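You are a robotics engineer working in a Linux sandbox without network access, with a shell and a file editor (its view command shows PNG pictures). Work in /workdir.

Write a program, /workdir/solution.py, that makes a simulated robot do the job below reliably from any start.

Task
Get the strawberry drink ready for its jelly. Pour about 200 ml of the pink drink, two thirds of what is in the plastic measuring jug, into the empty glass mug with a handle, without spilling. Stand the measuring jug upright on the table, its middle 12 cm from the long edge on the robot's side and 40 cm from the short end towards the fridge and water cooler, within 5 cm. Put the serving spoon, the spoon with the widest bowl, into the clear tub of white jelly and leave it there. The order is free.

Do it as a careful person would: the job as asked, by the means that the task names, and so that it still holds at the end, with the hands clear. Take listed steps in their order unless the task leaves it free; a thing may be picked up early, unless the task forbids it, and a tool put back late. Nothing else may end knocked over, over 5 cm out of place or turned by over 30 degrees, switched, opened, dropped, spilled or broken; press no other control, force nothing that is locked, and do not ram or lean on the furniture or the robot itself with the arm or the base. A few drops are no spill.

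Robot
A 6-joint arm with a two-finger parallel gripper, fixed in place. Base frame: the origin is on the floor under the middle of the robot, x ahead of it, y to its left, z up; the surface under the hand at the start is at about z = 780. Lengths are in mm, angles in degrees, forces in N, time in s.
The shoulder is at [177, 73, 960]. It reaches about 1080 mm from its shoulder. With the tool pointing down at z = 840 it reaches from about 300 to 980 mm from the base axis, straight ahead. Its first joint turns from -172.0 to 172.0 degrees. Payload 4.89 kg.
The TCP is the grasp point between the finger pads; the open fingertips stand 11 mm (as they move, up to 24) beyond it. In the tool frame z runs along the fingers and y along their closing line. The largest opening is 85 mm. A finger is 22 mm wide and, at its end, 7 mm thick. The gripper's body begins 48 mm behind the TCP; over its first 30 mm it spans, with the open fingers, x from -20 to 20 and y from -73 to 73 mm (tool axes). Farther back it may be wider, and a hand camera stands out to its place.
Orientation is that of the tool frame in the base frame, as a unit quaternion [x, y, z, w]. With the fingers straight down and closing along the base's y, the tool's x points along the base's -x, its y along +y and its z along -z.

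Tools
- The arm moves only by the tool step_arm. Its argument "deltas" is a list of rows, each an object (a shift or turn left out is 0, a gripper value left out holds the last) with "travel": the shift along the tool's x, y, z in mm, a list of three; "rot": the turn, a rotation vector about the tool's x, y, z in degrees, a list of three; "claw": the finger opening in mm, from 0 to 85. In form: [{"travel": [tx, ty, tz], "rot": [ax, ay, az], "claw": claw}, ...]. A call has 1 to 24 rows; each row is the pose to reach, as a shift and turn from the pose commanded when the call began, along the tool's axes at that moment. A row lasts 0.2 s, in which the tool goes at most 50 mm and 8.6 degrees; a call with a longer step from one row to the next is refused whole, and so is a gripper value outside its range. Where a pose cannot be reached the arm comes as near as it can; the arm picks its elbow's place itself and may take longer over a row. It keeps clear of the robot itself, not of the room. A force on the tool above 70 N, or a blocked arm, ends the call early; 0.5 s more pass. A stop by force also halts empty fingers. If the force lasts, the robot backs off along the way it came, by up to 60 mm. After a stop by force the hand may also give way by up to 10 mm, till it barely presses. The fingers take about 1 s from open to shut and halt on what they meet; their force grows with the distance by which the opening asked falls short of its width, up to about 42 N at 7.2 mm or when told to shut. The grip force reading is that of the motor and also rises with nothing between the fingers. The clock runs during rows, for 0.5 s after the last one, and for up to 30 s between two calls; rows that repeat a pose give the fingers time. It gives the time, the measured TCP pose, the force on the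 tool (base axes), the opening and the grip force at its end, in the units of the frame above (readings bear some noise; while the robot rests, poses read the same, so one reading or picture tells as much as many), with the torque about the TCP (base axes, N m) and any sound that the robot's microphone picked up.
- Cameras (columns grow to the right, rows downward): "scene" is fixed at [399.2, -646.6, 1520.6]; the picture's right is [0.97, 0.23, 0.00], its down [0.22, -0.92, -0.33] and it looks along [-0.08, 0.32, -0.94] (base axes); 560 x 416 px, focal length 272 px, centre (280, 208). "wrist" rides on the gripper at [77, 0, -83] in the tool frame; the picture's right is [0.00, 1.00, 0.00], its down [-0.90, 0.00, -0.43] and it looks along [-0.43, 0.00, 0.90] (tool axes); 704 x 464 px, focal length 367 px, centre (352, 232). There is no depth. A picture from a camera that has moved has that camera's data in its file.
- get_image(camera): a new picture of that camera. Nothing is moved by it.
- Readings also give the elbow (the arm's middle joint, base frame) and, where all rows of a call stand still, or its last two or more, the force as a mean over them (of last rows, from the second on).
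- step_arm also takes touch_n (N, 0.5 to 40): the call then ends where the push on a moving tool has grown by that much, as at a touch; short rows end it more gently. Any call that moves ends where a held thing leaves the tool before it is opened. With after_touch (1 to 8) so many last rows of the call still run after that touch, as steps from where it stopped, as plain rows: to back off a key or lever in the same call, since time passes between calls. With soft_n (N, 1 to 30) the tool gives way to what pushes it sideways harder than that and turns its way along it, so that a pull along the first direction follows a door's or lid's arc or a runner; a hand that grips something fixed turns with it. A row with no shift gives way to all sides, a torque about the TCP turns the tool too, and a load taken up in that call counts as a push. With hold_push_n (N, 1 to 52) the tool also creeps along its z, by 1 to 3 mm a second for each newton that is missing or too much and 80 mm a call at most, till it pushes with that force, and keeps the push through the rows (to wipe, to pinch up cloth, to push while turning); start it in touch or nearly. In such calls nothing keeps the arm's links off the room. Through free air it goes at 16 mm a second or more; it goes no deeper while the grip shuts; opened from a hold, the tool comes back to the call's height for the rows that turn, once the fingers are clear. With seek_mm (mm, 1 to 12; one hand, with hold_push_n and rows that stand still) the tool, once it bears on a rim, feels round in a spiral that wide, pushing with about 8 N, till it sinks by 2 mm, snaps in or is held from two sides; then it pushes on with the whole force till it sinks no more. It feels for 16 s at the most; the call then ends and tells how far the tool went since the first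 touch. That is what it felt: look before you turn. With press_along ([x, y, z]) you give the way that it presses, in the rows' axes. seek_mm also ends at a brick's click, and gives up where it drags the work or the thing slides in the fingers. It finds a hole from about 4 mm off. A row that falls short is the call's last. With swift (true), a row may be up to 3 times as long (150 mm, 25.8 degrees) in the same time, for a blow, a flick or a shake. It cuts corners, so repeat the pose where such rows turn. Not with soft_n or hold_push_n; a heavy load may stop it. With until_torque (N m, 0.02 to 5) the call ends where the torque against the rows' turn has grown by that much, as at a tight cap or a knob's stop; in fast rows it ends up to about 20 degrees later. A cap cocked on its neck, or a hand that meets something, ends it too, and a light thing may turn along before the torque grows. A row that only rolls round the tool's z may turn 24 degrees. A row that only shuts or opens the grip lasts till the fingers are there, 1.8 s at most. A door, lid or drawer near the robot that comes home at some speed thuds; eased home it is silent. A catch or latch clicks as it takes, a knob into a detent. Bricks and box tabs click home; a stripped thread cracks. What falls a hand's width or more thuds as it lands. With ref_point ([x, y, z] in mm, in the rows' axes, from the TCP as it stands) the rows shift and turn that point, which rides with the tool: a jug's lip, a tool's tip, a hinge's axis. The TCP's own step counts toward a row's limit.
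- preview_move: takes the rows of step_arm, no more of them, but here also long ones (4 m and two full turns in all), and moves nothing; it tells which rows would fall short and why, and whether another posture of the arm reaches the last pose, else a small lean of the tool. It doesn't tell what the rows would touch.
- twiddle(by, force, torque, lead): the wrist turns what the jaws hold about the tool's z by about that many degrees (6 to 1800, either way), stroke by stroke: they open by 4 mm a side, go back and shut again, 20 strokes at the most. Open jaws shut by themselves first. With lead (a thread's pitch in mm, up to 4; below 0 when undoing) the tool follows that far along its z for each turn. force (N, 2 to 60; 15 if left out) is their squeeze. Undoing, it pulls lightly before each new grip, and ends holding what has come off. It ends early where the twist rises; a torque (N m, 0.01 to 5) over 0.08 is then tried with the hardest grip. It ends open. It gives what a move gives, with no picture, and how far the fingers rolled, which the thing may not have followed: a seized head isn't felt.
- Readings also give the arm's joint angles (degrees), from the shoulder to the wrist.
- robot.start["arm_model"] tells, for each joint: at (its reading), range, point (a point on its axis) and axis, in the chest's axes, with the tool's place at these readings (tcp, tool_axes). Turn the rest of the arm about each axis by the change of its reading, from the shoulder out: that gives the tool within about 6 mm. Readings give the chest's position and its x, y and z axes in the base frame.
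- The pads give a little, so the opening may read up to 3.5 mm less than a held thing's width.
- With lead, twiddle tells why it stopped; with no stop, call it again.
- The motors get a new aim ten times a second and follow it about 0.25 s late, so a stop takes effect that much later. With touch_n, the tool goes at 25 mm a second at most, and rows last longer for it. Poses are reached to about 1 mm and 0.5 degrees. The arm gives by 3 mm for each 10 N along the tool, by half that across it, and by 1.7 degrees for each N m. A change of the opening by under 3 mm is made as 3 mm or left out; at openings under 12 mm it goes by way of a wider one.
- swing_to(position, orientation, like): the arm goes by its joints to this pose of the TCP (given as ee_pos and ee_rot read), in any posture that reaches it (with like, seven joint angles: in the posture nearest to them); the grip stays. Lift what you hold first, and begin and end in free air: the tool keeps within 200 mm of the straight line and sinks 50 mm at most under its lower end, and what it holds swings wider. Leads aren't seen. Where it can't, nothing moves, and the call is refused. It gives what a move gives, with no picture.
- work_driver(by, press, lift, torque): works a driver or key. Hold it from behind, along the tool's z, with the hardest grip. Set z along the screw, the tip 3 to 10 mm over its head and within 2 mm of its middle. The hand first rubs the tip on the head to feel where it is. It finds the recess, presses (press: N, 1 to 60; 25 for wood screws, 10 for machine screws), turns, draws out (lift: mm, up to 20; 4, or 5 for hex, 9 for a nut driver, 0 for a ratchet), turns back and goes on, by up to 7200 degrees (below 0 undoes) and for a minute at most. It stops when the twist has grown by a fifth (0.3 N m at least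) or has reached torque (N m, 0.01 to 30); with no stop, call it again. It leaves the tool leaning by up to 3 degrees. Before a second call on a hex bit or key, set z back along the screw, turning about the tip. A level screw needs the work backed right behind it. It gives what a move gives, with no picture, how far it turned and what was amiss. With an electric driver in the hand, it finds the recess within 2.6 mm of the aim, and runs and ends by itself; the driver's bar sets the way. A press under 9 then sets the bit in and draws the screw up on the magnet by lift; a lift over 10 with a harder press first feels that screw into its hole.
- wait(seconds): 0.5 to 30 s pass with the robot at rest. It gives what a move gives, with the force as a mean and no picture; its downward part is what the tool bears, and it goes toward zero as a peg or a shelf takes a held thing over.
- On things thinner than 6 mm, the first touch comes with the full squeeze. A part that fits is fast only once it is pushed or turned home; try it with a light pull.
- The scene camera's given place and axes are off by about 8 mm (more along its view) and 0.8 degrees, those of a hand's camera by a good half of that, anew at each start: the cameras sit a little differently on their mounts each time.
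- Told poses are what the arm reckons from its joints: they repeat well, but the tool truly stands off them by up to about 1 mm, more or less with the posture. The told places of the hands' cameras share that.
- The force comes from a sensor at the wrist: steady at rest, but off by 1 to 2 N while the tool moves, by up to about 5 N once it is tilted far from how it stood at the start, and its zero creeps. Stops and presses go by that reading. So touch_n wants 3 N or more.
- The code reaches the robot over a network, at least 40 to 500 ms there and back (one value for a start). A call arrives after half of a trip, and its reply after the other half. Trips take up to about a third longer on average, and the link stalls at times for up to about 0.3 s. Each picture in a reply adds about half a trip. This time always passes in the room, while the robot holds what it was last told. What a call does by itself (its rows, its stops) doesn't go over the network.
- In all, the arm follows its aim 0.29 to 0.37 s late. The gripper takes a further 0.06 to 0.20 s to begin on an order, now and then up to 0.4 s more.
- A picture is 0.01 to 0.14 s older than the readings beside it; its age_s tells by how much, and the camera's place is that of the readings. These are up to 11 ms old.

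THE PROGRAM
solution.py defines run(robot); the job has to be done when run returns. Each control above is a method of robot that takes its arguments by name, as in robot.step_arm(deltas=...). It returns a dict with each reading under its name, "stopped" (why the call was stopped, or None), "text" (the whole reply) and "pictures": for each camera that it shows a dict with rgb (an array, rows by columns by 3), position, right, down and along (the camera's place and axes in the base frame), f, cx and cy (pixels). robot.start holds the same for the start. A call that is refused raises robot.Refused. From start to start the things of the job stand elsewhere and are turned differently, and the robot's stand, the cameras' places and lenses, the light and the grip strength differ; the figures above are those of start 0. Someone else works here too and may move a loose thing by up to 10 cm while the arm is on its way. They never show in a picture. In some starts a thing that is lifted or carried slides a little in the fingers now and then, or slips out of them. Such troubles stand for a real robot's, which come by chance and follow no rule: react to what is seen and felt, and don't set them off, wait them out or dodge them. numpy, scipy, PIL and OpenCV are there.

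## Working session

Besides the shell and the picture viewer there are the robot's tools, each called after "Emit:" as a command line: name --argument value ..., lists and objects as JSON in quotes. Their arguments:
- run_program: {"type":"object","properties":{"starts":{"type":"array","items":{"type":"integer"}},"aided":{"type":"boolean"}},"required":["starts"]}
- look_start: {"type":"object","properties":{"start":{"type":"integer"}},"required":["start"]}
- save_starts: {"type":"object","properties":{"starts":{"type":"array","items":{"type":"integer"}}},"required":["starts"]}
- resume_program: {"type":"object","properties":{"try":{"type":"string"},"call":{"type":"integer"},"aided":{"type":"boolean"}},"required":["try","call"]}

Start 0 reads:
time: 0.0
ee_pos: [421.3, -327.6, 1148.2]
ee_rot: [0.0, 1.0, 0.0, 0.0]
wrist_force: [0.0, 0.0, 0.0]
torque: [0.0, 0.0, 0.0]
gripper_width: 85.3
grip_force: 0.0
joint angles: [-58.2, -3.1, 0.0, 92.2, 89.1, 90.0, -58.2]
elbow: [53.8, 23.0, 1383.9]
chest position: [-0.1, 0.0, 960.1]
chest axes: [[1.0, 0.0002, 0.0], [-0.0002, 1.0, 0.0], [0.0, 0.0, 1.0]]
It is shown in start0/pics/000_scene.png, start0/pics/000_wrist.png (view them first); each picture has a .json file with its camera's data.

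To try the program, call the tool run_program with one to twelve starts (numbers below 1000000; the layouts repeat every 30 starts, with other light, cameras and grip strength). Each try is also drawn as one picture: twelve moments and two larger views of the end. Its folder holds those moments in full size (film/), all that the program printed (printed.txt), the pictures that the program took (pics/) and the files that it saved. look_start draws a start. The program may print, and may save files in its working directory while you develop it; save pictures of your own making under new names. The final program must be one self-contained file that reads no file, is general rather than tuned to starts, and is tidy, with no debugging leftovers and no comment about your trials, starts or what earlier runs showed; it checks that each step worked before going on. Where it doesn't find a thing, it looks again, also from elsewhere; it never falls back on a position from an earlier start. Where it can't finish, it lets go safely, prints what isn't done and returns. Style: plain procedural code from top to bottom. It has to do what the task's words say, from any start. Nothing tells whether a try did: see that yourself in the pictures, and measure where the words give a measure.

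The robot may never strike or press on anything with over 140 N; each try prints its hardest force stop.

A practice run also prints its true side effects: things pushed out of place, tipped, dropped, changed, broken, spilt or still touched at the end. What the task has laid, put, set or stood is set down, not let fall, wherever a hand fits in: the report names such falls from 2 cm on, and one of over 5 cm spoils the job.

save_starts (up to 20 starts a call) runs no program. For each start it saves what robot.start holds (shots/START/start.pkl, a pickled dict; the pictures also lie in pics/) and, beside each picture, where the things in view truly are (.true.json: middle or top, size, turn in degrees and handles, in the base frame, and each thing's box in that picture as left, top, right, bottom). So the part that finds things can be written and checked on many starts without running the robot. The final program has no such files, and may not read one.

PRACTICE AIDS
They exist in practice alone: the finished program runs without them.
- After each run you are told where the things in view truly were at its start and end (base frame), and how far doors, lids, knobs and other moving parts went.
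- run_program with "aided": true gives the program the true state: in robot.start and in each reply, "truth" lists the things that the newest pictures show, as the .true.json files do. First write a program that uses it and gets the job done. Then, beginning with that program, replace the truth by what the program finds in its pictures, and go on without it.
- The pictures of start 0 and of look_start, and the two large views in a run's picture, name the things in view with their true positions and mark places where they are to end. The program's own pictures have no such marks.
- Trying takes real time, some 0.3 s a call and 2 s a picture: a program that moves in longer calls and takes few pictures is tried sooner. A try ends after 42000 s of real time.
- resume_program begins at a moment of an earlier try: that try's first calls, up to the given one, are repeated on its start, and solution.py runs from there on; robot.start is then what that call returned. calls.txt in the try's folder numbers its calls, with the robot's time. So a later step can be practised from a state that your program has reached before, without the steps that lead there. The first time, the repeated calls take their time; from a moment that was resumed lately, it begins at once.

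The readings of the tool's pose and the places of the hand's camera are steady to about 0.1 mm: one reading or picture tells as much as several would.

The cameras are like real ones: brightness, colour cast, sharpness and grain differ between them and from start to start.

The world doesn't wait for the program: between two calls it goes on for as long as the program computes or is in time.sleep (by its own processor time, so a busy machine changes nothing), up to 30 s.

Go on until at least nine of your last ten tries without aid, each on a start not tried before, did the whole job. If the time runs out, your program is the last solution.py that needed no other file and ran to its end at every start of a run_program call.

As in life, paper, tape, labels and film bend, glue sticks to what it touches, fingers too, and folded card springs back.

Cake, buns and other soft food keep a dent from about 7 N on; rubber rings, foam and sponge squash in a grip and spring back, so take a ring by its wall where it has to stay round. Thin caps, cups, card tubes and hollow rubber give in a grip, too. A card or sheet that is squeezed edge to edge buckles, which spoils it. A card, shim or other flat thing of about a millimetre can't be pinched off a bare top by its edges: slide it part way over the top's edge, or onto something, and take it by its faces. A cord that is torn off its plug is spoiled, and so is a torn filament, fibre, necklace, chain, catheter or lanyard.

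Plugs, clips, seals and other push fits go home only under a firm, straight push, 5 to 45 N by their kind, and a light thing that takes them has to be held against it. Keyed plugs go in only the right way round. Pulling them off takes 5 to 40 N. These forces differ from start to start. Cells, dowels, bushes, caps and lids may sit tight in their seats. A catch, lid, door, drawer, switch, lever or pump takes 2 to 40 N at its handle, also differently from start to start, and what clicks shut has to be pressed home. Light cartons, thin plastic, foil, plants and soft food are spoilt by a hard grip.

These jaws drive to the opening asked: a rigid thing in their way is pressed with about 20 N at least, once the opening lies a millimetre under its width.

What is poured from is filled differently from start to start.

```bash
cd /workdir && ls -laR . | head -50 && cat start0/pics/*.json && nproc && free -g && python3 -V && pip list 2>/dev/null
```

```text
.:
total 16
drwxr-xr-x  4 agent agent 4096 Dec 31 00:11 .
drwxr-xr-x 22 root  root  4096 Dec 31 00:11 ..
drwxr-xr-x  2 agent agent 4096 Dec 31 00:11 pics
drwxr-xr-x  3 agent agent 4096 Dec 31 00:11 start0

./pics:
total 8
drwxr-xr-x 2 agent agent 4096 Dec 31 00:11 .
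drwxr-xr-x 4 agent agent 4096 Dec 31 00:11 ..

./start0:
total 12
drwxr-xr-x 3 agent agent 4096 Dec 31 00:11 .
drwxr-xr-x 4 agent agent 4096 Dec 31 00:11 ..
drwxr-xr-x 2 agent agent 4096 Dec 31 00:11 pics

./start0/pics:
total 788
drwxr-xr-x 2 agent agent   4096 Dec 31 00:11 .
drwxr-xr-x 3 agent agent   4096 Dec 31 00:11 ..
-rw-r--r-- 1 agent agent    196 Jan  1  1970 000_scene.json
-rw-r--r-- 1 agent agent 334656 Jan  1  1970 000_scene.png
-rw-r--r-- 1 agent agent    191 Jan  1  1970 000_wrist.json
-rw-r--r-- 1 agent agent 453077 Jan  1  1970 000_wrist.png
{"position": [399.2, -646.6, 1520.6], "right": [0.9735, 0.2285, 0.0], "down": [0.2155, -0.9179, -0.3333], "along": [-0.0762, 0.3245, -0.9428], "f": 272.2, "cx": 280.0, "cy": 208.0, "age_s": 0.031}{"position": [345.5, -327.9, 1230.9], "right": [-0.0013, 1.0, -0.0006], "down": [0.9023, 0.0014, 0.431], "along": [0.431, -0.0, -0.9023], "f": 367.2, "cx": 352.0, "cy": 232.0, "age_s": 0.028}2
               total        used        free      shared  buff/cache   available
Mem:               3           0           3           0           0           3
Swap:              0           0           0
Python 3.13.15
```

View /workdir/start0/pics/000_scene.png

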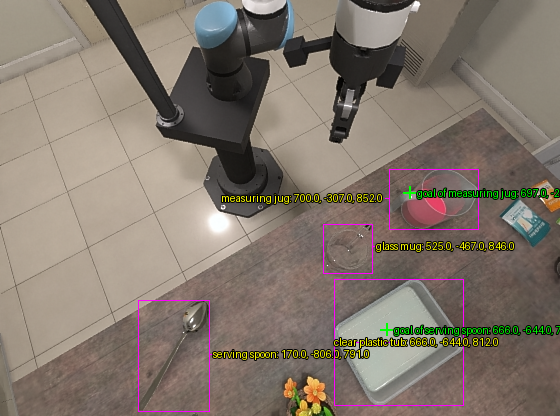

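View /workdir/start0/pics/000_wrist.png

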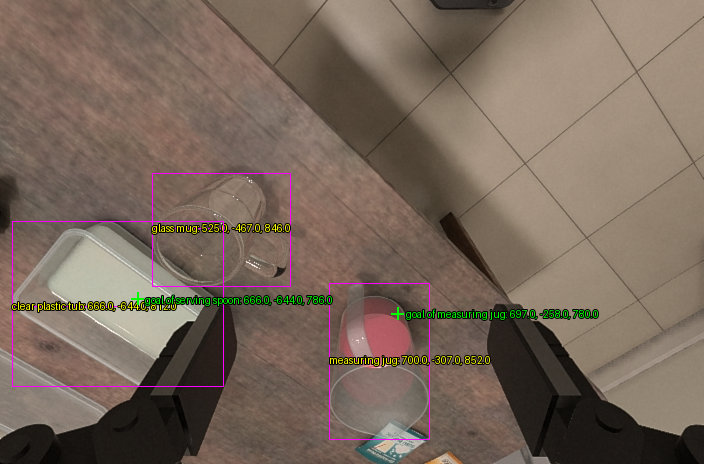

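Emit:
save_starts --starts '[0,1,2,3,4,5,6,7,8,9,10,11,12,13,14,15,16,17,18,19]'

```text
shots/0: start.pkl, pics/000_scene.true.json, pics/000_wrist.true.json
shots/1: start.pkl, pics/000_scene.true.json, pics/000_wrist.true.json
shots/2: start.pkl, pics/000_scene.true.json, pics/000_wrist.true.json
shots/3: start.pkl, pics/000_scene.true.json, pics/000_wrist.true.json
shots/4: start.pkl, pics/000_scene.true.json, pics/000_wrist.true.json
shots/5: start.pkl, pics/000_scene.true.json, pics/000_wrist.true.json
shots/6: start.pkl, pics/000_scene.true.json, pics/000_wrist.true.json
shots/7: start.pkl, pics/000_scene.true.json, pics/000_wrist.true.json
shots/8: start.pkl, pics/000_scene.true.json, pics/000_wrist.true.json
shots/9: start.pkl, pics/000_scene.true.json, pics/000_wrist.true.json
shots/10: start.pkl, pics/000_scene.true.json, pics/000_wrist.true.json
shots/11: start.pkl, pics/000_scene.true.json, pics/000_wrist.true.json
shots/12: start.pkl, pics/000_scene.true.json, pics/000_wrist.true.json
shots/13: start.pkl, pics/000_scene.true.json, pics/000_wrist.true.json
shots/14: start.pkl, pics/000_scene.true.json, pics/000_wrist.true.json
shots/15: start.pkl, pics/000_scene.true.json, pics/000_wrist.true.json
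shots/16: start.pkl, pics/000_scene.true.json, pics/000_wrist.true.json
shots/17: start.pkl, pics/000_scene.true.json, pics/000_wrist.true.json
shots/18: start.pkl, pics/000_scene.true.json, pics/000_wrist.true.json
shots/19: start.pkl, pics/000_scene.true.json, pics/000_wrist.true.json
```

```bash
cd /workdir && ls -R shots/0; cat shots/0/pics/*.true.json; echo; python3 -c "
import pickle,pprint
d=pickle.load(open('shots/0/start.pkl','rb'))
for k,v in d.items():
    if k=='pictures':
        for c,p in v.items(): print(c,{a:(b.shape if hasattr(b,'shape') and b.ndim>1 else b) for a,b in p.items()})
    else: print(k); pprint.pprint(v)
"; python3 -c "
import numpy,scipy,cv2,PIL;print(numpy.__version__,scipy.__version__,cv2.__version__,PIL.__version__)"; python3 -c "import matplotlib" ; python3 -c "import torch"; python3 -c "import sklearn"; which gcc g++
```

```text
shots/0:
pics
start.pkl

shots/0/pics:
000_scene.json
000_scene.png
000_scene.true.json
000_wrist.json
000_wrist.png
000_wrist.true.json
{"time_s": 0.0, "things": [{"name": "measuring jug", "centre": [700.0, -307.0, 852.0], "size": [173.0, 120.0, 145.0], "yaw": -163.0, "tilt": 0, "foot_top_z": [780.0, 925.0], "handles": [[623.0, -330.0, 860.0]], "box": [389, 169, 478, 229]}, {"name": "glass mug", "centre": [525.0, -467.0, 846.0], "size": [137.0, 88.0, 132.0], "yaw": 59.0, "tilt": 0, "foot_top_z": [780.0, 912.0], "box": [323, 224, 372, 273]}, {"name": "table front strip", "top": [442.0, -513.0, 780.0], "size": [1120.0, 240.0], "yaw": -135.0}, {"name": "serving spoon", "centre": [170.0, -806.0, 791.0], "size": [268.0, 57.0, 21.0], "yaw": 74.0, "tilt": 0, "foot_top_z": [780.0, 802.0], "handles": [[160.0, -842.0, 790.0]], "box": [138, 300, 209, 411]}, {"name": "clear plastic tub", "centre": [666.0, -644.0, 812.0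], "size": [251.0, 178.0, 64.0], "yaw": 43.0, "tilt": 0, "foot_top_z": [780.0, 844.0], "box": [334, 279, 463, 405]}]}{"time_s": 0.0, "things": [{"name": "measuring jug", "centre": [700.0, -307.0, 852.0], "size": [173.0, 120.0, 145.0], "yaw": -163.0, "tilt": 0, "foot_top_z": [780.0, 925.0], "handles": [[623.0, -330.0, 860.0]], "box": [329, 283, 429, 439]}, {"name": "glass mug", "centre": [525.0, -467.0, 846.0], "size": [137.0, 88.0, 132.0], "yaw": 59.0, "tilt": 0, "foot_top_z": [780.0, 912.0], "box": [152, 173, 290, 286]}, {"name": "table front strip", "top": [442.0, -513.0, 780.0], "size": [1120.0, 240.0], "yaw": -135.0}, {"name": "serving spoon", "centre": [170.0, -806.0, 791.0], "size": [268.0, 57.0, 21.0], "yaw": 74.0, "tilt": 0, "foot_top_z": [780.0, 802.0], "handles": [[160.0, -842.0, 790.0]]}, {"name": "clear plastic tub", "centre": [666.0, -644.0, 812.0], "size": [251.0, 178.0, 64.0], "yaw": 43.0, "tilt": 0, "foot_top_z": [780.0, 844.0], "box": [12, 221, 223, 386]}]}
stopped
None
text
('time: 0.0\n'
 'ee_pos: [421.3, -327.6, 1148.2]\n'
 'ee_rot: [0.0, 1.0, 0.0, 0.0]\n'
 'wrist_force: [0.0, 0.0, 0.0]\n'
 'torque: [0.0, 0.0, 0.0]\n'
 'gripper_width: 85.3\n'
 'grip_force: 0.0\n'
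 'joint angles: [-58.2, -3.1, 0.0, 92.2, 89.1, 90.0, -58.2]\n'
 'elbow: [53.8, 23.0, 1383.9]\n'
 'chest position: [-0.1, 0.0, 960.1]\n'
 'chest axes: [[1.0, 0.0002, 0.0], [-0.0002, 1.0, 0.0], [0.0, 0.0, 1.0]]')
time
0.0
ee_pos
[421.3, -327.6, 1148.2]
ee_rot
[0.0, 1.0, 0.0, 0.0]
wrist_force
[0.0, 0.0, 0.0]
torque
[0.0, 0.0, 0.0]
gripper_width
85.3
grip_force
0.0
joint angles
[-58.2, -3.1, 0.0, 92.2, 89.1, 90.0, -58.2]
elbow
[53.8, 23.0, 1383.9]
chest position
[-0.1, 0.0, 960.1]
chest axes
[[1.0, 0.0002, 0.0], [-0.0002, 1.0, 0.0], [0.0, 0.0, 1.0]]
scene {'position': array([ 399.2, -646.6, 1520.6]), 'right': array([0.9735, 0.2285, 0.    ]), 'down': array([ 0.2155, -0.9179, -0.3333]), 'along': array([-0.0762,  0.3245, -0.9428]), 'f': 272.2, 'cx': 280.0, 'cy': 208.0, 'age_s': 0.031, 'rgb': (416, 560, 3)}
wrist {'position': array([ 345.5, -327.9, 1230.9]), 'right': array([-1.3e-03,  1.0e+00, -6.0e-04]), 'down': array([0.9023, 0.0014, 0.431 ]), 'along': array([ 0.431 , -0.    , -0.9023]), 'f': 367.2, 'cx': 352.0, 'cy': 232.0, 'age_s': 0.028, 'rgb': (464, 704, 3)}
arm_model
{'at': [-58.18, -3.11, 0.0, 92.24, 89.14, 89.98, -58.2],
 'axis': [[0.0, 0.0, 1.0],
          [0.8497, 0.5272, 0.0],
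          [0.0, 0.0, 0.0],
          [0.8497, 0.5272, 0.0],
          [-0.8497, -0.5272, 0.0],
          [-0.5272, 0.8497, -0.0002],
          [0.0004, 0.0, -1.0]],
 'point': [[60.0, 0.0, 0.0],
           [177.3, 72.8, 0.0],
           [177.3, 72.8, 0.0],
           [53.8, 23.3, 424.4],
           [260.4, -309.8, 430.3],
           [368.3, -242.8, 430.3],
           [421.1, -327.8, 330.3]],
 'range': [[-170.0, 170.0],
           [-95.0, 112.0],
           [0.0, 0.0],
           [2.0, 164.0],
           [-66.0, 273.0],
           [-170.0, 170.0],
           [-175.0, 175.0]],
 'slides': [False, False, False, False, False, False, False],
 'tcp': [421.1, -327.8, 188.3],
 'tool_axes': [[-1.0, -0.0003, -0.0004],
               [-0.0003, 1.0, 0.0],
               [0.0004, 0.0, -1.0]]}
2.3.5 1.16.1 4.12.0 12.3.0Traceback (most recent call last):
  File "<string>", line 1, in <module>
    import matplotlib
ModuleNotFoundError: No module named 'matplotlib'
Traceback (most recent call last):
  File "<string>", line 1, in <module>
    import torch
ModuleNotFoundError: No module named 'torch'
Traceback (most recent call last):
  File "<string>", line 1, in <module>
    import sklearn
ModuleNotFoundError: No module named 'sklearn'
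which: no gcc in (/usr/local/sbin:/usr/local/bin:/usr/sbin:/usr/bin:/sbin:/bin)
which: no g++ in (/usr/local/sbin:/usr/local/bin:/usr/sbin:/usr/bin:/sbin:/bin)
```

```bash
cd /workdir && mkdir -p dev view && cat > dev/mont.py <<'E'
import sys,cv2,numpy as np
def mont(ims,cols,out,scale=1.0,labels=None):
    ims=[cv2.imread(i) if isinstance(i,str) else i for i in ims]
    h=max(i.shape[0] for i in ims);w=max(i.shape[1] for i in ims)
    rows=(len(ims)+cols-1)//cols
    M=np.zeros((rows*h,cols*w,3),np.uint8)
    for k,i in enumerate(ims):
        i=i.copy()
        if i.ndim==2: i=cv2.cvtColor(i,cv2.COLOR_GRAY2BGR)
        if labels: cv2.putText(i,str(labels[k]),(4,18),0,0.6,(0,255,255),2)
        M[k//cols*h:k//cols*h+i.shape[0],k%cols*w:k%cols*w+i.shape[1]]=i
    if scale!=1: M=cv2.resize(M,None,fx=scale,fy=scale,interpolation=cv2.INTER_AREA if scale<1 else cv2.INTER_CUBIC)
    cv2.imwrite(out,M)
if __name__=='__main__':
    mont(sys.argv[4:],int(sys.argv[2]),sys.argv[1],float(sys.argv[3]),labels=[a.split('/')[-1][:12] for a in sys.argv[4:]])
E
python3 -c "
import sys;sys.path.insert(0,'dev')
from mont import *
mont([f'shots/{i}/pics/000_scene.png' for i in range(9)],3,'view/a.png',labels=list(range(9)))
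mont([f'shots/{i}/pics/000_scene.png' for i in range(9,20)],3,'view/b.png',labels=list(range(9,20)))
mont([f'shots/{i}/pics/000_wrist.png' for i in range(9)],3,'view/c.png',0.85,labels=list(range(9)))
import json,pickle
for i in range(20):
    d=pickle.load(open(f'shots/{i}/start.pkl','rb'))
    T={}
    for c in ['scene','wrist']:
        for t in json.load(open(f'shots/{i}/pics/000_{c}.true.json'))['things']: T[t['name']]=t
    print(i,d['ee_pos'],d['chest position'],d['pictures']['scene']['position'],d['pictures']['scene']['f'],d['pictures']['wrist']['f'])
    for n in sorted(T): t=T[n];print('    ',n,t.get('centre',t.get('top')),t['size'],t['yaw'],t.get('handles',''))
"
```

```text
0 [421.3, -327.6, 1148.2] [-0.1, 0.0, 960.1] [ 399.2 -646.6 1520.6] 272.2 367.2
     clear plastic tub [666.0, -644.0, 812.0] [251.0, 178.0, 64.0] 43.0 
     glass mug [525.0, -467.0, 846.0] [137.0, 88.0, 132.0] 59.0 
     measuring jug [700.0, -307.0, 852.0] [173.0, 120.0, 145.0] -163.0 [[623.0, -330.0, 860.0]]
     serving spoon [170.0, -806.0, 791.0] [268.0, 57.0, 21.0] 74.0 [[160.0, -842.0, 790.0]]
     table front strip [442.0, -513.0, 780.0] [1120.0, 240.0] -135.0 
1 [164.2, -445.2, 1240.2] [-0.0, 0.1, 960.0] [ 400.9 -647.1 1520.4] 187.7 367.2
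     clear plastic tub [624.0, -552.0, 812.0] [251.0, 178.0, 64.0] -74.0 
     glass mug [510.0, -283.0, 846.0] [137.0, 88.0, 132.0] -34.0 
     measuring jug [684.0, -205.0, 852.0] [173.0, 120.0, 145.0] 123.0 [[640.0, -138.0, 860.0]]
     serving spoon [301.0, -564.0, 791.0] [268.0, 57.0, 21.0] 112.0 [[315.0, -598.0, 790.0]]
     table front strip [442.0, -442.0, 780.0] [1120.0, 240.0] -135.0 
2 [151.8, -539.8, 1233.7] [-0.1, 0.0, 960.0] [ 221.  -647.  1520.5] 208.8 367.2
     clear plastic tub [715.0, -612.0, 812.0] [251.0, 178.0, 64.0] 38.0 
     glass mug [410.0, -359.0, 846.0] [137.0, 88.0, 132.0] 44.0 
     measuring jug [719.0, -114.0, 852.0] [173.0, 120.0, 145.0] 51.0 [[770.0, -52.0, 860.0]]
     serving spoon [440.0, -608.0, 791.0] [268.0, 57.0, 21.0] 55.0 [[419.0, -639.0, 790.0]]
     table front strip [442.0, -442.0, 780.0] [1120.0, 240.0] -135.0 
3 [518.9, 33.0, 1208.8] [-0.1, 0.1, 960.0] [ 222.   493.2 1522.8] 289.4 367.2
     clear plastic tub [626.0, -604.0, 812.0] [251.0, 178.0, 64.0] 149.0 
     glass mug [399.0, -482.0, 846.0] [137.0, 88.0, 132.0] -173.0 
     measuring jug [663.0, -115.0, 852.0] [173.0, 120.0, 145.0] -70.0 [[691.0, -190.0, 860.0]]
     serving spoon [151.0, -632.0, 791.0] [268.0, 57.0, 21.0] -136.0 [[178.0, -606.0, 790.0]]
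     table front strip [371.0, -442.0, 780.0] [1120.0, 240.0] -135.0 
4 [626.0, 106.9, 1144.9] [-0.2, -0.1, 960.2] [  54.8 -500.  1521.2] 203.2 367.2
     clear plastic tub [778.0, -545.0, 812.0] [251.0, 178.0, 64.0] 30.0 
     glass mug [480.0, -394.0, 846.0] [137.0, 88.0, 132.0] 57.0 
     measuring jug [698.0, -282.0, 852.0] [173.0, 120.0, 145.0] 44.0 [[755.0, -226.0, 860.0]]
     serving spoon [248.0, -578.0, 791.0] [268.0, 57.0, 21.0] -124.0 [[269.0, -546.0, 790.0]]
     table front strip [442.0, -442.0, 780.0] [1120.0, 240.0] -135.0 
5 [438.9, -321.6, 1219.1] [-0.1, 0.1, 960.2] [ 222.7 -649.7 1520.3] 194.4 367.2
     clear plastic tub [631.0, -637.0, 812.0] [251.0, 178.0, 64.0] -59.0 
     glass mug [435.0, -395.0, 846.0] [137.0, 88.0, 132.0] 146.0 
     measuring jug [670.0, -297.0, 852.0] [173.0, 120.0, 145.0] -90.0 [[670.0, -378.0, 860.0]]
     serving spoon [45.0, -778.0, 791.0] [268.0, 57.0, 21.0] 5.0 [[8.0, -781.0, 790.0]]
     table front strip [371.0, -442.0, 780.0] [1120.0, 240.0] -135.0 
6 [163.8, -420.2, 1162.1] [-0.1, -0.1, 960.0] [ 398.8 -646.4 1520.7] 230.4 367.2
     clear plastic tub [599.0, -646.0, 812.0] [251.0, 178.0, 64.0] -35.0 
     glass mug [500.0, -423.0, 846.0] [137.0, 88.0, 132.0] -122.0 
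     measuring jug [674.0, -240.0, 852.0] [173.0, 120.0, 145.0] -170.0 [[595.0, -254.0, 860.0]]
     serving spoon [64.0, -774.0, 791.0] [268.0, 57.0, 21.0] -155.0 [[98.0, -758.0, 790.0]]
     table front strip [407.0, -477.0, 780.0] [1120.0, 240.0] -135.0 
7 [140.5, -452.8, 1215.4] [0.0, 0.2, 960.0] [ 222.2 -501.4 1520.3] 188.3 367.2
     clear plastic tub [703.0, -603.0, 812.0] [251.0, 178.0, 64.0] -68.0 
     glass mug [382.0, -485.0, 846.0] [137.0, 88.0, 132.0] -64.0 
     measuring jug [655.0, -146.0, 852.0] [173.0, 120.0, 145.0] 20.0 [[731.0, -119.0, 860.0]]
     serving spoon [69.0, -825.0, 791.0] [268.0, 57.0, 21.0] 5.0 [[31.0, -829.0, 790.0]]
     table front strip [407.0, -477.0, 780.0] [1120.0, 240.0] -135.0 
8 [113.2, -500.8, 1195.7] [0.1, 0.1, 960.1] [  51.9 -646.5 1520.8] 215.0 367.2
     clear plastic tub [814.0, -632.0, 812.0] [251.0, 178.0, 64.0] 45.0 
     glass mug [502.0, -394.0, 846.0] [137.0, 88.0, 132.0] -61.0 
     measuring jug [651.0, -293.0, 852.0] [173.0, 120.0, 145.0] 27.0 [[723.0, -257.0, 860.0]]
     serving spoon [112.0, -679.0, 791.0] [268.0, 57.0, 21.0] -119.0 [[130.0, -646.0, 790.0]]
     table front strip [442.0, -442.0, 780.0] [1120.0, 240.0] -135.0 
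9 [165.3, -509.7, 1245.6] [0.0, -0.1, 960.2] [ 398.1 -648.3 1520.4] 187.7 367.2
     clear plastic tub [634.0, -620.0, 812.0] [251.0, 178.0, 64.0] 96.0 
     glass mug [412.0, -508.0, 846.0] [137.0, 88.0, 132.0] -126.0 
     measuring jug [629.0, -171.0, 852.0] [173.0, 120.0, 145.0] -13.0 [[707.0, -189.0, 860.0]]
     serving spoon [103.0, -798.0, 791.0] [268.0, 57.0, 21.0] 62.0 [[85.0, -831.0, 790.0]]
     table front strip [371.0, -442.0, 780.0] [1120.0, 240.0] -135.0 
10 [318.3, -360.4, 1199.3] [0.2, -0.0, 959.9] [  54.1 -650.3 1520.9] 242.9 367.2
     clear plastic tub [672.0, -540.0, 812.0] [251.0, 178.0, 64.0] 52.0 
     glass mug [328.0, -448.0, 846.0] [137.0, 88.0, 132.0] -116.0 
     measuring jug [519.0, -362.0, 852.0] [173.0, 120.0, 145.0] -19.0 [[595.0, -388.0, 860.0]]
     serving spoon [63.0, -829.0, 791.0] [268.0, 57.0, 21.0] 175.0 [[100.0, -832.0, 790.0]]
     table front strip [407.0, -477.0, 780.0] [1120.0, 240.0] -135.0 
11 [533.1, -173.3, 1190.6] [-0.0, 0.0, 960.0] [ 404.2  641.2 1366.8] 223.9 367.2
     clear plastic tub [748.0, -690.0, 812.0] [251.0, 178.0, 64.0] -138.0 
     glass mug [463.0, -497.0, 846.0] [137.0, 88.0, 132.0] 146.0 
     measuring jug [751.0, -182.0, 852.0] [173.0, 120.0, 145.0] 143.0 [[687.0, -133.0, 860.0]]
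     serving spoon [144.0, -638.0, 791.0] [268.0, 57.0, 21.0] -150.0 [[177.0, -619.0, 790.0]]
     table front strip [407.0, -477.0, 780.0] [1120.0, 240.0] -135.0 
12 [426.0, -375.7, 1204.7] [-0.1, 0.2, 960.0] [  53.4 -647.1 1521. ] 187.7 367.2
     clear plastic tub [717.0, -586.0, 812.0] [251.0, 178.0, 64.0] 86.0 
     glass mug [478.0, -470.0, 846.0] [137.0, 88.0, 132.0] 64.0 
     measuring jug [615.0, -139.0, 852.0] [173.0, 120.0, 145.0] 101.0 [[600.0, -60.0, 860.0]]
     serving spoon [274.0, -413.0, 791.0] [268.0, 57.0, 21.0] -129.0 [[298.0, -384.0, 790.0]]
     table front strip [407.0, -407.0, 780.0] [1120.0, 240.0] -135.0 
13 [118.0, -459.3, 1192.8] [-0.1, 0.1, 959.9] [ 397.5 -648.7 1520.4] 187.7 367.2
     clear plastic tub [661.0, -633.0, 812.0] [251.0, 178.0, 64.0] -49.0 
     glass mug [519.0, -445.0, 846.0] [137.0, 88.0, 132.0] 19.0 
     measuring jug [745.0, -198.0, 852.0] [173.0, 120.0, 145.0] 119.0 [[707.0, -127.0, 860.0]]
     serving spoon [280.0, -631.0, 791.0] [268.0, 57.0, 21.0] 108.0 [[292.0, -666.0, 790.0]]
     table front strip [442.0, -442.0, 780.0] [1120.0, 240.0] -135.0 
14 [460.1, -231.5, 1236.5] [-0.1, -0.0, 960.0] [  54.5 -501.5 1521.2] 199.1 367.2
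     clear plastic tub [723.0, -536.0, 812.0] [251.0, 178.0, 64.0] 43.0 
     glass mug [457.0, -514.0, 846.0] [137.0, 88.0, 132.0] -62.0 
     measuring jug [689.0, -117.0, 852.0] [173.0, 120.0, 145.0] 19.0 [[765.0, -91.0, 860.0]]
     serving spoon [305.0, -630.0, 791.0] [268.0, 57.0, 21.0] 162.0 [[341.0, -641.0, 790.0]]
     table front strip [407.0, -477.0, 780.0] [1120.0, 240.0] -135.0 
15 [188.4, -436.2, 1207.0] [0.0, -0.0, 960.0] [ 398.9 -499.2 1520.1] 199.1 367.2
     clear plastic tub [725.0, -652.0, 812.0] [251.0, 178.0, 64.0] -35.0 
     glass mug [499.0, -540.0, 846.0] [137.0, 88.0, 132.0] -38.0 
     measuring jug [595.0, -422.0, 852.0] [173.0, 120.0, 145.0] -59.0 [[636.0, -491.0, 860.0]]
     serving spoon [177.0, -689.0, 791.0] [268.0, 57.0, 21.0] -100.0 [[183.0, -652.0, 790.0]]
     table front strip [407.0, -477.0, 780.0] [1120.0, 240.0] -135.0 
16 [194.7, -449.5, 1220.0] [0.2, 0.2, 960.0] [ 399.  -646.6 1520.7] 209.5 367.2
     clear plastic tub [599.0, -579.0, 812.0] [251.0, 178.0, 64.0] -95.0 
     glass mug [318.0, -468.0, 846.0] [137.0, 88.0, 132.0] -68.0 
     measuring jug [584.0, -194.0, 852.0] [173.0, 120.0, 145.0] 28.0 [[655.0, -156.0, 860.0]]
     serving spoon [103.0, -676.0, 791.0] [268.0, 57.0, 21.0] -76.0 [[94.0, -640.0, 790.0]]
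     table front strip [371.0, -442.0, 780.0] [1120.0, 240.0] -135.0 
17 [285.3, -430.8, 1215.7] [0.2, -0.1, 959.9] [ 400.  -499.7 1520.1] 244.8 367.2
     clear plastic tub [700.0, -600.0, 812.0] [251.0, 178.0, 64.0] 24.0 
     glass mug [322.0, -493.0, 846.0] [137.0, 88.0, 132.0] -28.0 
     measuring jug [583.0, -314.0, 852.0] [173.0, 120.0, 145.0] -8.0 [[663.0, -325.0, 860.0]]
     serving spoon [47.0, -747.0, 791.0] [268.0, 57.0, 21.0] 39.0 [[18.0, -771.0, 790.0]]
     table front strip [371.0, -513.0, 780.0] [1120.0, 240.0] -135.0 
18 [484.7, -281.3, 1227.7] [-0.0, -0.1, 959.9] [ 403.2  640.3 1368.3] 255.3 367.2
     clear plastic tub [653.0, -649.0, 812.0] [251.0, 178.0, 64.0] -57.0 
     glass mug [416.0, -501.0, 846.0] [137.0, 88.0, 132.0] 132.0 
     measuring jug [695.0, -234.0, 852.0] [173.0, 120.0, 145.0] -161.0 [[619.0, -260.0, 860.0]]
     serving spoon [159.0, -728.0, 791.0] [268.0, 57.0, 21.0] -70.0 [[146.0, -692.0, 790.0]]
     table front strip [407.0, -477.0, 780.0] [1120.0, 240.0] -135.0 
19 [540.3, -149.0, 1165.6] [-0.1, -0.2, 959.9] [  54.1 -499.3 1520.9] 187.7 367.2
     clear plastic tub [703.0, -626.0, 812.0] [251.0, 178.0, 64.0] -130.0 
     glass mug [294.0, -507.0, 846.0] [137.0, 88.0, 132.0] -66.0 
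     measuring jug [469.0, -366.0, 852.0] [173.0, 120.0, 145.0] 102.0 [[453.0, -287.0, 860.0]]
     serving spoon [114.0, -749.0, 791.0] [268.0, 57.0, 21.0] -24.0 [[80.0, -734.0, 790.0]]
```

View /workdir/view/a.png

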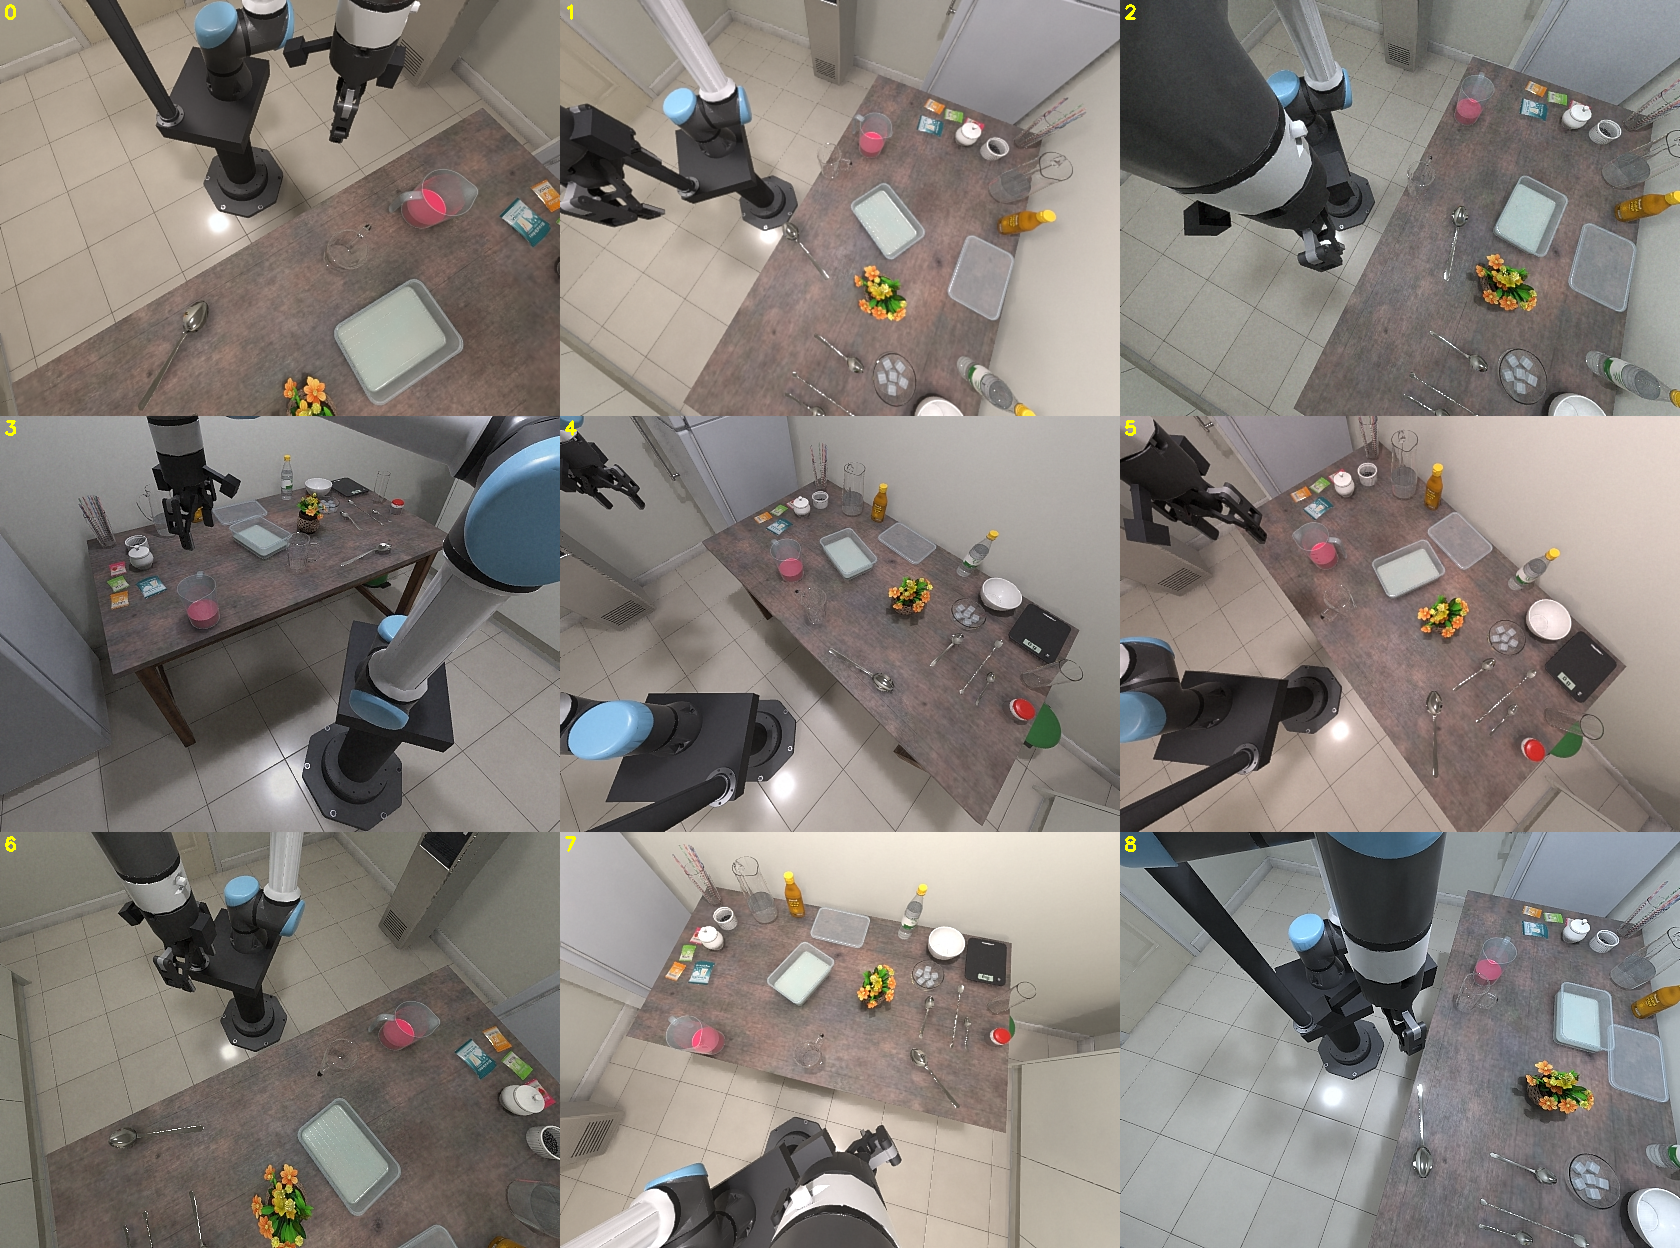

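View /workdir/view/c.png

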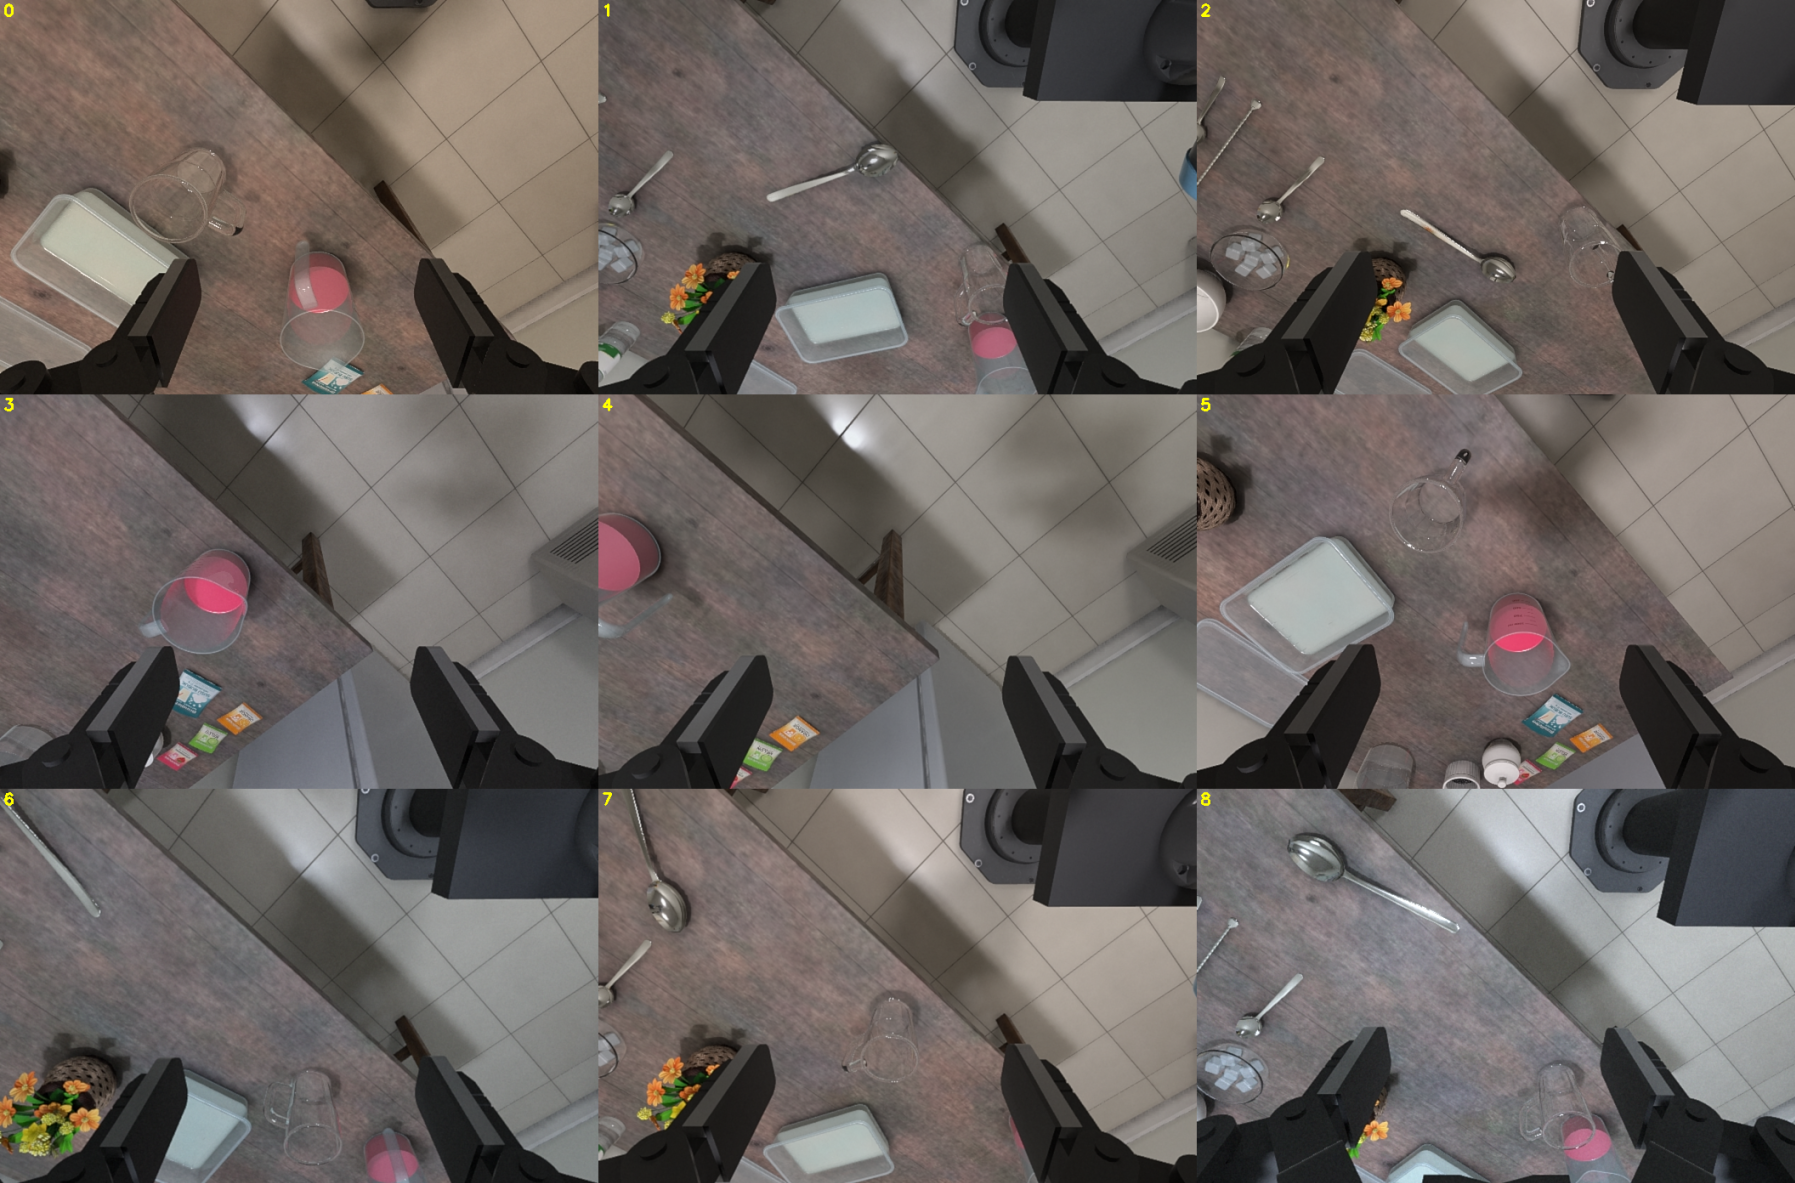

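```bash
cd /workdir && python3 -c "
import json,pickle,numpy as np
from scipy.spatial.transform import Rotation as R
np.set_printoptions(precision=3,suppress=True,linewidth=200)
for i in range(20):
    d=pickle.load(open(f'shots/{i}/start.pkl','rb'))
    w=d['pictures']['wrist'];M=R.from_quat(d['ee_rot']).as_matrix()
    print(i,d['ee_rot'],M.T@(w['position']-d['ee_pos']),M.T@w['along'],M.T@w['right'],w['rgb'].shape,w['f'],d['joint angles'],d['arm_model']['point'][0],d['arm_model']['range'][0], d['pictures']['scene']['rgb'].shape)
"
```

```text
0 [0.0, 1.0, 0.0, 0.0] [ 75.8  -0.3 -82.7] [-0.431  0.     0.902] [0.001 1.    0.001] (464, 704, 3) 367.2 [-58.2, -3.1, 0.0, 92.2, 89.1, 90.0, -58.2] [60.0, 0.0, 0.0] [-170.0, 170.0] (416, 560, 3)
1 [-0.001, 1.0, 0.0, 0.0] [ 77.899   0.656 -82.5  ] [-0.431  0.     0.902] [0. 1. 0.] (464, 704, 3) 367.2 [-93.9, -5.7, 0.0, 81.0, 75.3, 90.0, -94.0] [60.0, 0.0, 0.0] [-170.0, 170.0] (416, 560, 3)
2 [0.0, 1.0, -0.001, 0.0] [ 75.5    -0.365 -82.699] [-0.43   0.001  0.903] [ 0.001  1.    -0.001] (464, 704, 3) 367.2 [-94.5, 6.7, 0.0, 69.5, 76.3, 90.0, -94.5] [60.0, 0.0, 0.0] [-170.0, 170.0] (416, 560, 3)
3 [-0.001, 1.0, 0.0, 0.001] [ 75.436  -0.349 -82.551] [-0.429 -0.002  0.903] [-0.002  1.     0.002] (464, 704, 3) 367.2 [-12.8, -6.2, 0.0, 86.2, 80.1, 90.0, -12.9] [60.0, 0.0, 0.0] [-170.0, 170.0] (416, 560, 3)
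4 [0.0, 1.0, 0.0, 0.0] [ 77.9  -0.5 -82.8] [-0.432 -0.002  0.902] [0.    1.    0.002] (464, 704, 3) 367.2 [-2.8, 9.2, 0.0, 79.7, 88.9, 90.0, -2.8] [60.0, 0.0, 0.0] [-170.0, 170.0] (416, 560, 3)
5 [0.0, 1.0, -0.001, 0.0] [ 75.9     0.935 -82.402] [-0.431 -0.001  0.903] [-0.     1.     0.001] (464, 704, 3) 367.2 [-55.9, -0.8, 0.0, 79.6, 78.9, 90.1, -55.9] [60.0, 0.0, 0.0] [-170.0, 170.0] (416, 560, 3)
6 [0.0, 1.0, -0.001, 0.0] [ 76.6     1.035 -82.702] [-0.431  0.002  0.902] [ 0.001  1.    -0.001] (464, 704, 3) 367.2 [-94.2, -10.8, 0.0, 97.0, 86.2, 90.0, -94.2] [60.0, 0.0, 0.0] [-170.0, 170.0] (416, 560, 3)
7 [0.0, 1.0, 0.0, 0.0] [ 77.1  -1.3 -82.4] [-0.428  0.002  0.904] [ 0.002  1.    -0.001] (464, 704, 3) 367.2 [-96.9, -6.1, 0.0, 85.1, 79.0, 90.0, -96.9] [60.0, 0.0, 0.0] [-170.0, 170.0] (416, 560, 3)
8 [0.0, 1.0, 0.0, 0.001] [ 75.435  -0.4   -82.351] [-0.43  -0.     0.903] [-0.002  1.    -0.001] (464, 704, 3) 367.2 [-99.4, -0.4, 0.0, 82.6, 82.2, 89.9, -99.4] [60.0, 0.0, 0.0] [-170.0, 170.0] (416, 560, 3)
9 [0.0, 1.0, 0.0, 0.0] [ 77.2   0.6 -82.9] [-0.431 -0.001  0.902] [-0.001  1.     0.001] (464, 704, 3) 367.2 [-93.2, 3.4, 0.0, 71.4, 74.7, 90.0, -93.3] [60.0, 0.0, 0.0] [-170.0, 170.0] (416, 560, 3)
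10 [0.0, 1.0, 0.0, 0.0] [ 76.2  -1.4 -82.6] [-0.429  0.002  0.903] [ 0.     1.    -0.002] (464, 704, 3) 367.2 [-72.0, -8.7, 0.0, 89.7, 81.0, 90.0, -72.0] [60.0, 0.0, 0.0] [-170.0, 170.0] (416, 560, 3)
11 [0.0, 1.0, 0.0, 0.001] [ 77.435  -0.7   -82.755] [-0.43   0.002  0.903] [-0.001  1.    -0.003] (464, 704, 3) 367.2 [-35.6, -0.5, 0.0, 83.6, 83.1, 89.9, -35.6] [60.0, 0.0, 0.0] [-170.0, 170.0] (416, 560, 3)
12 [-0.001, 1.0, 0.0, 0.0] [ 76.702  -1.047 -83.   ] [-0.429  0.001  0.903] [ 0.     1.    -0.001] (464, 704, 3) 367.2 [-60.5, 2.8, 0.0, 78.1, 80.8, 90.0, -60.6] [60.0, 0.0, 0.0] [-170.0, 170.0] (416, 560, 3)
13 [0.0, 1.0, -0.001, -0.001] [ 77.365   1.335 -82.548] [-0.431  0.     0.902] [-0.001  1.    -0.   ] (464, 704, 3) 367.2 [-99.6, -6.2, 0.0, 88.6, 82.5, 90.0, -99.6] [60.0, 0.0, 0.0] [-170.0, 170.0] (416, 560, 3)
14 [0.0, 1.0, -0.001, 0.001] [ 76.135  -1.165 -82.45 ] [-0.429  0.     0.903] [-0.001  1.    -0.001] (464, 704, 3) 367.2 [-46.9, -5.2, 0.0, 81.1, 76.1, 90.0, -46.9] [60.0, 0.0, 0.0] [-170.0, 170.0] (416, 560, 3)
15 [-0.002, 1.0, 0.0, 0.0] [ 75.803  -0.697 -82.6  ] [-0.43   0.     0.903] [0. 1. 0.] (464, 704, 3) 367.2 [-90.8, -7.0, 0.0, 87.2, 80.2, 90.0, -91.0] [60.0, 0.0, 0.0] [-170.0, 170.0] (416, 560, 3)
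16 [0.001, 1.0, 0.0, 0.0] [ 77.6    -0.055 -82.7  ] [-0.431 -0.001  0.902] [-0.001  1.     0.   ] (464, 704, 3) 367.2 [-89.9, -4.6, 0.0, 83.1, 78.4, 90.0, -89.8] [60.0, 0.0, 0.0] [-170.0, 170.0] (416, 560, 3)
17 [0.0, 1.0, 0.0, 0.0] [ 75.9  -0.7 -82.7] [-0.429  0.     0.903] [0.001 1.    0.   ] (464, 704, 3) 367.2 [-78.4, -2.4, 0.0, 81.6, 79.3, 90.0, -78.4] [60.0, 0.0, 0.0] [-170.0, 170.0] (416, 560, 3)
18 [0.0, 1.0, -0.001, 0.001] [ 78.035   0.835 -82.658] [-0.43   0.001  0.903] [ 0.     1.    -0.001] (464, 704, 3) 367.2 [-48.8, 1.1, 0.0, 76.4, 77.6, 90.0, -48.8] [60.0, 0.0, 0.0] [-170.0, 170.0] (416, 560, 3)
19 [0.0, 1.0, 0.0, 0.0] [ 77.7   1.2 -82.6] [-0.43   0.     0.903] [-0.  1. -0.] (464, 704, 3) 367.2 [-32.7, -0.9, 0.0, 87.6, 86.7, 90.0, -32.7] [60.0, 0.0, 0.0] [-170.0, 170.0] (416, 560, 3)
```

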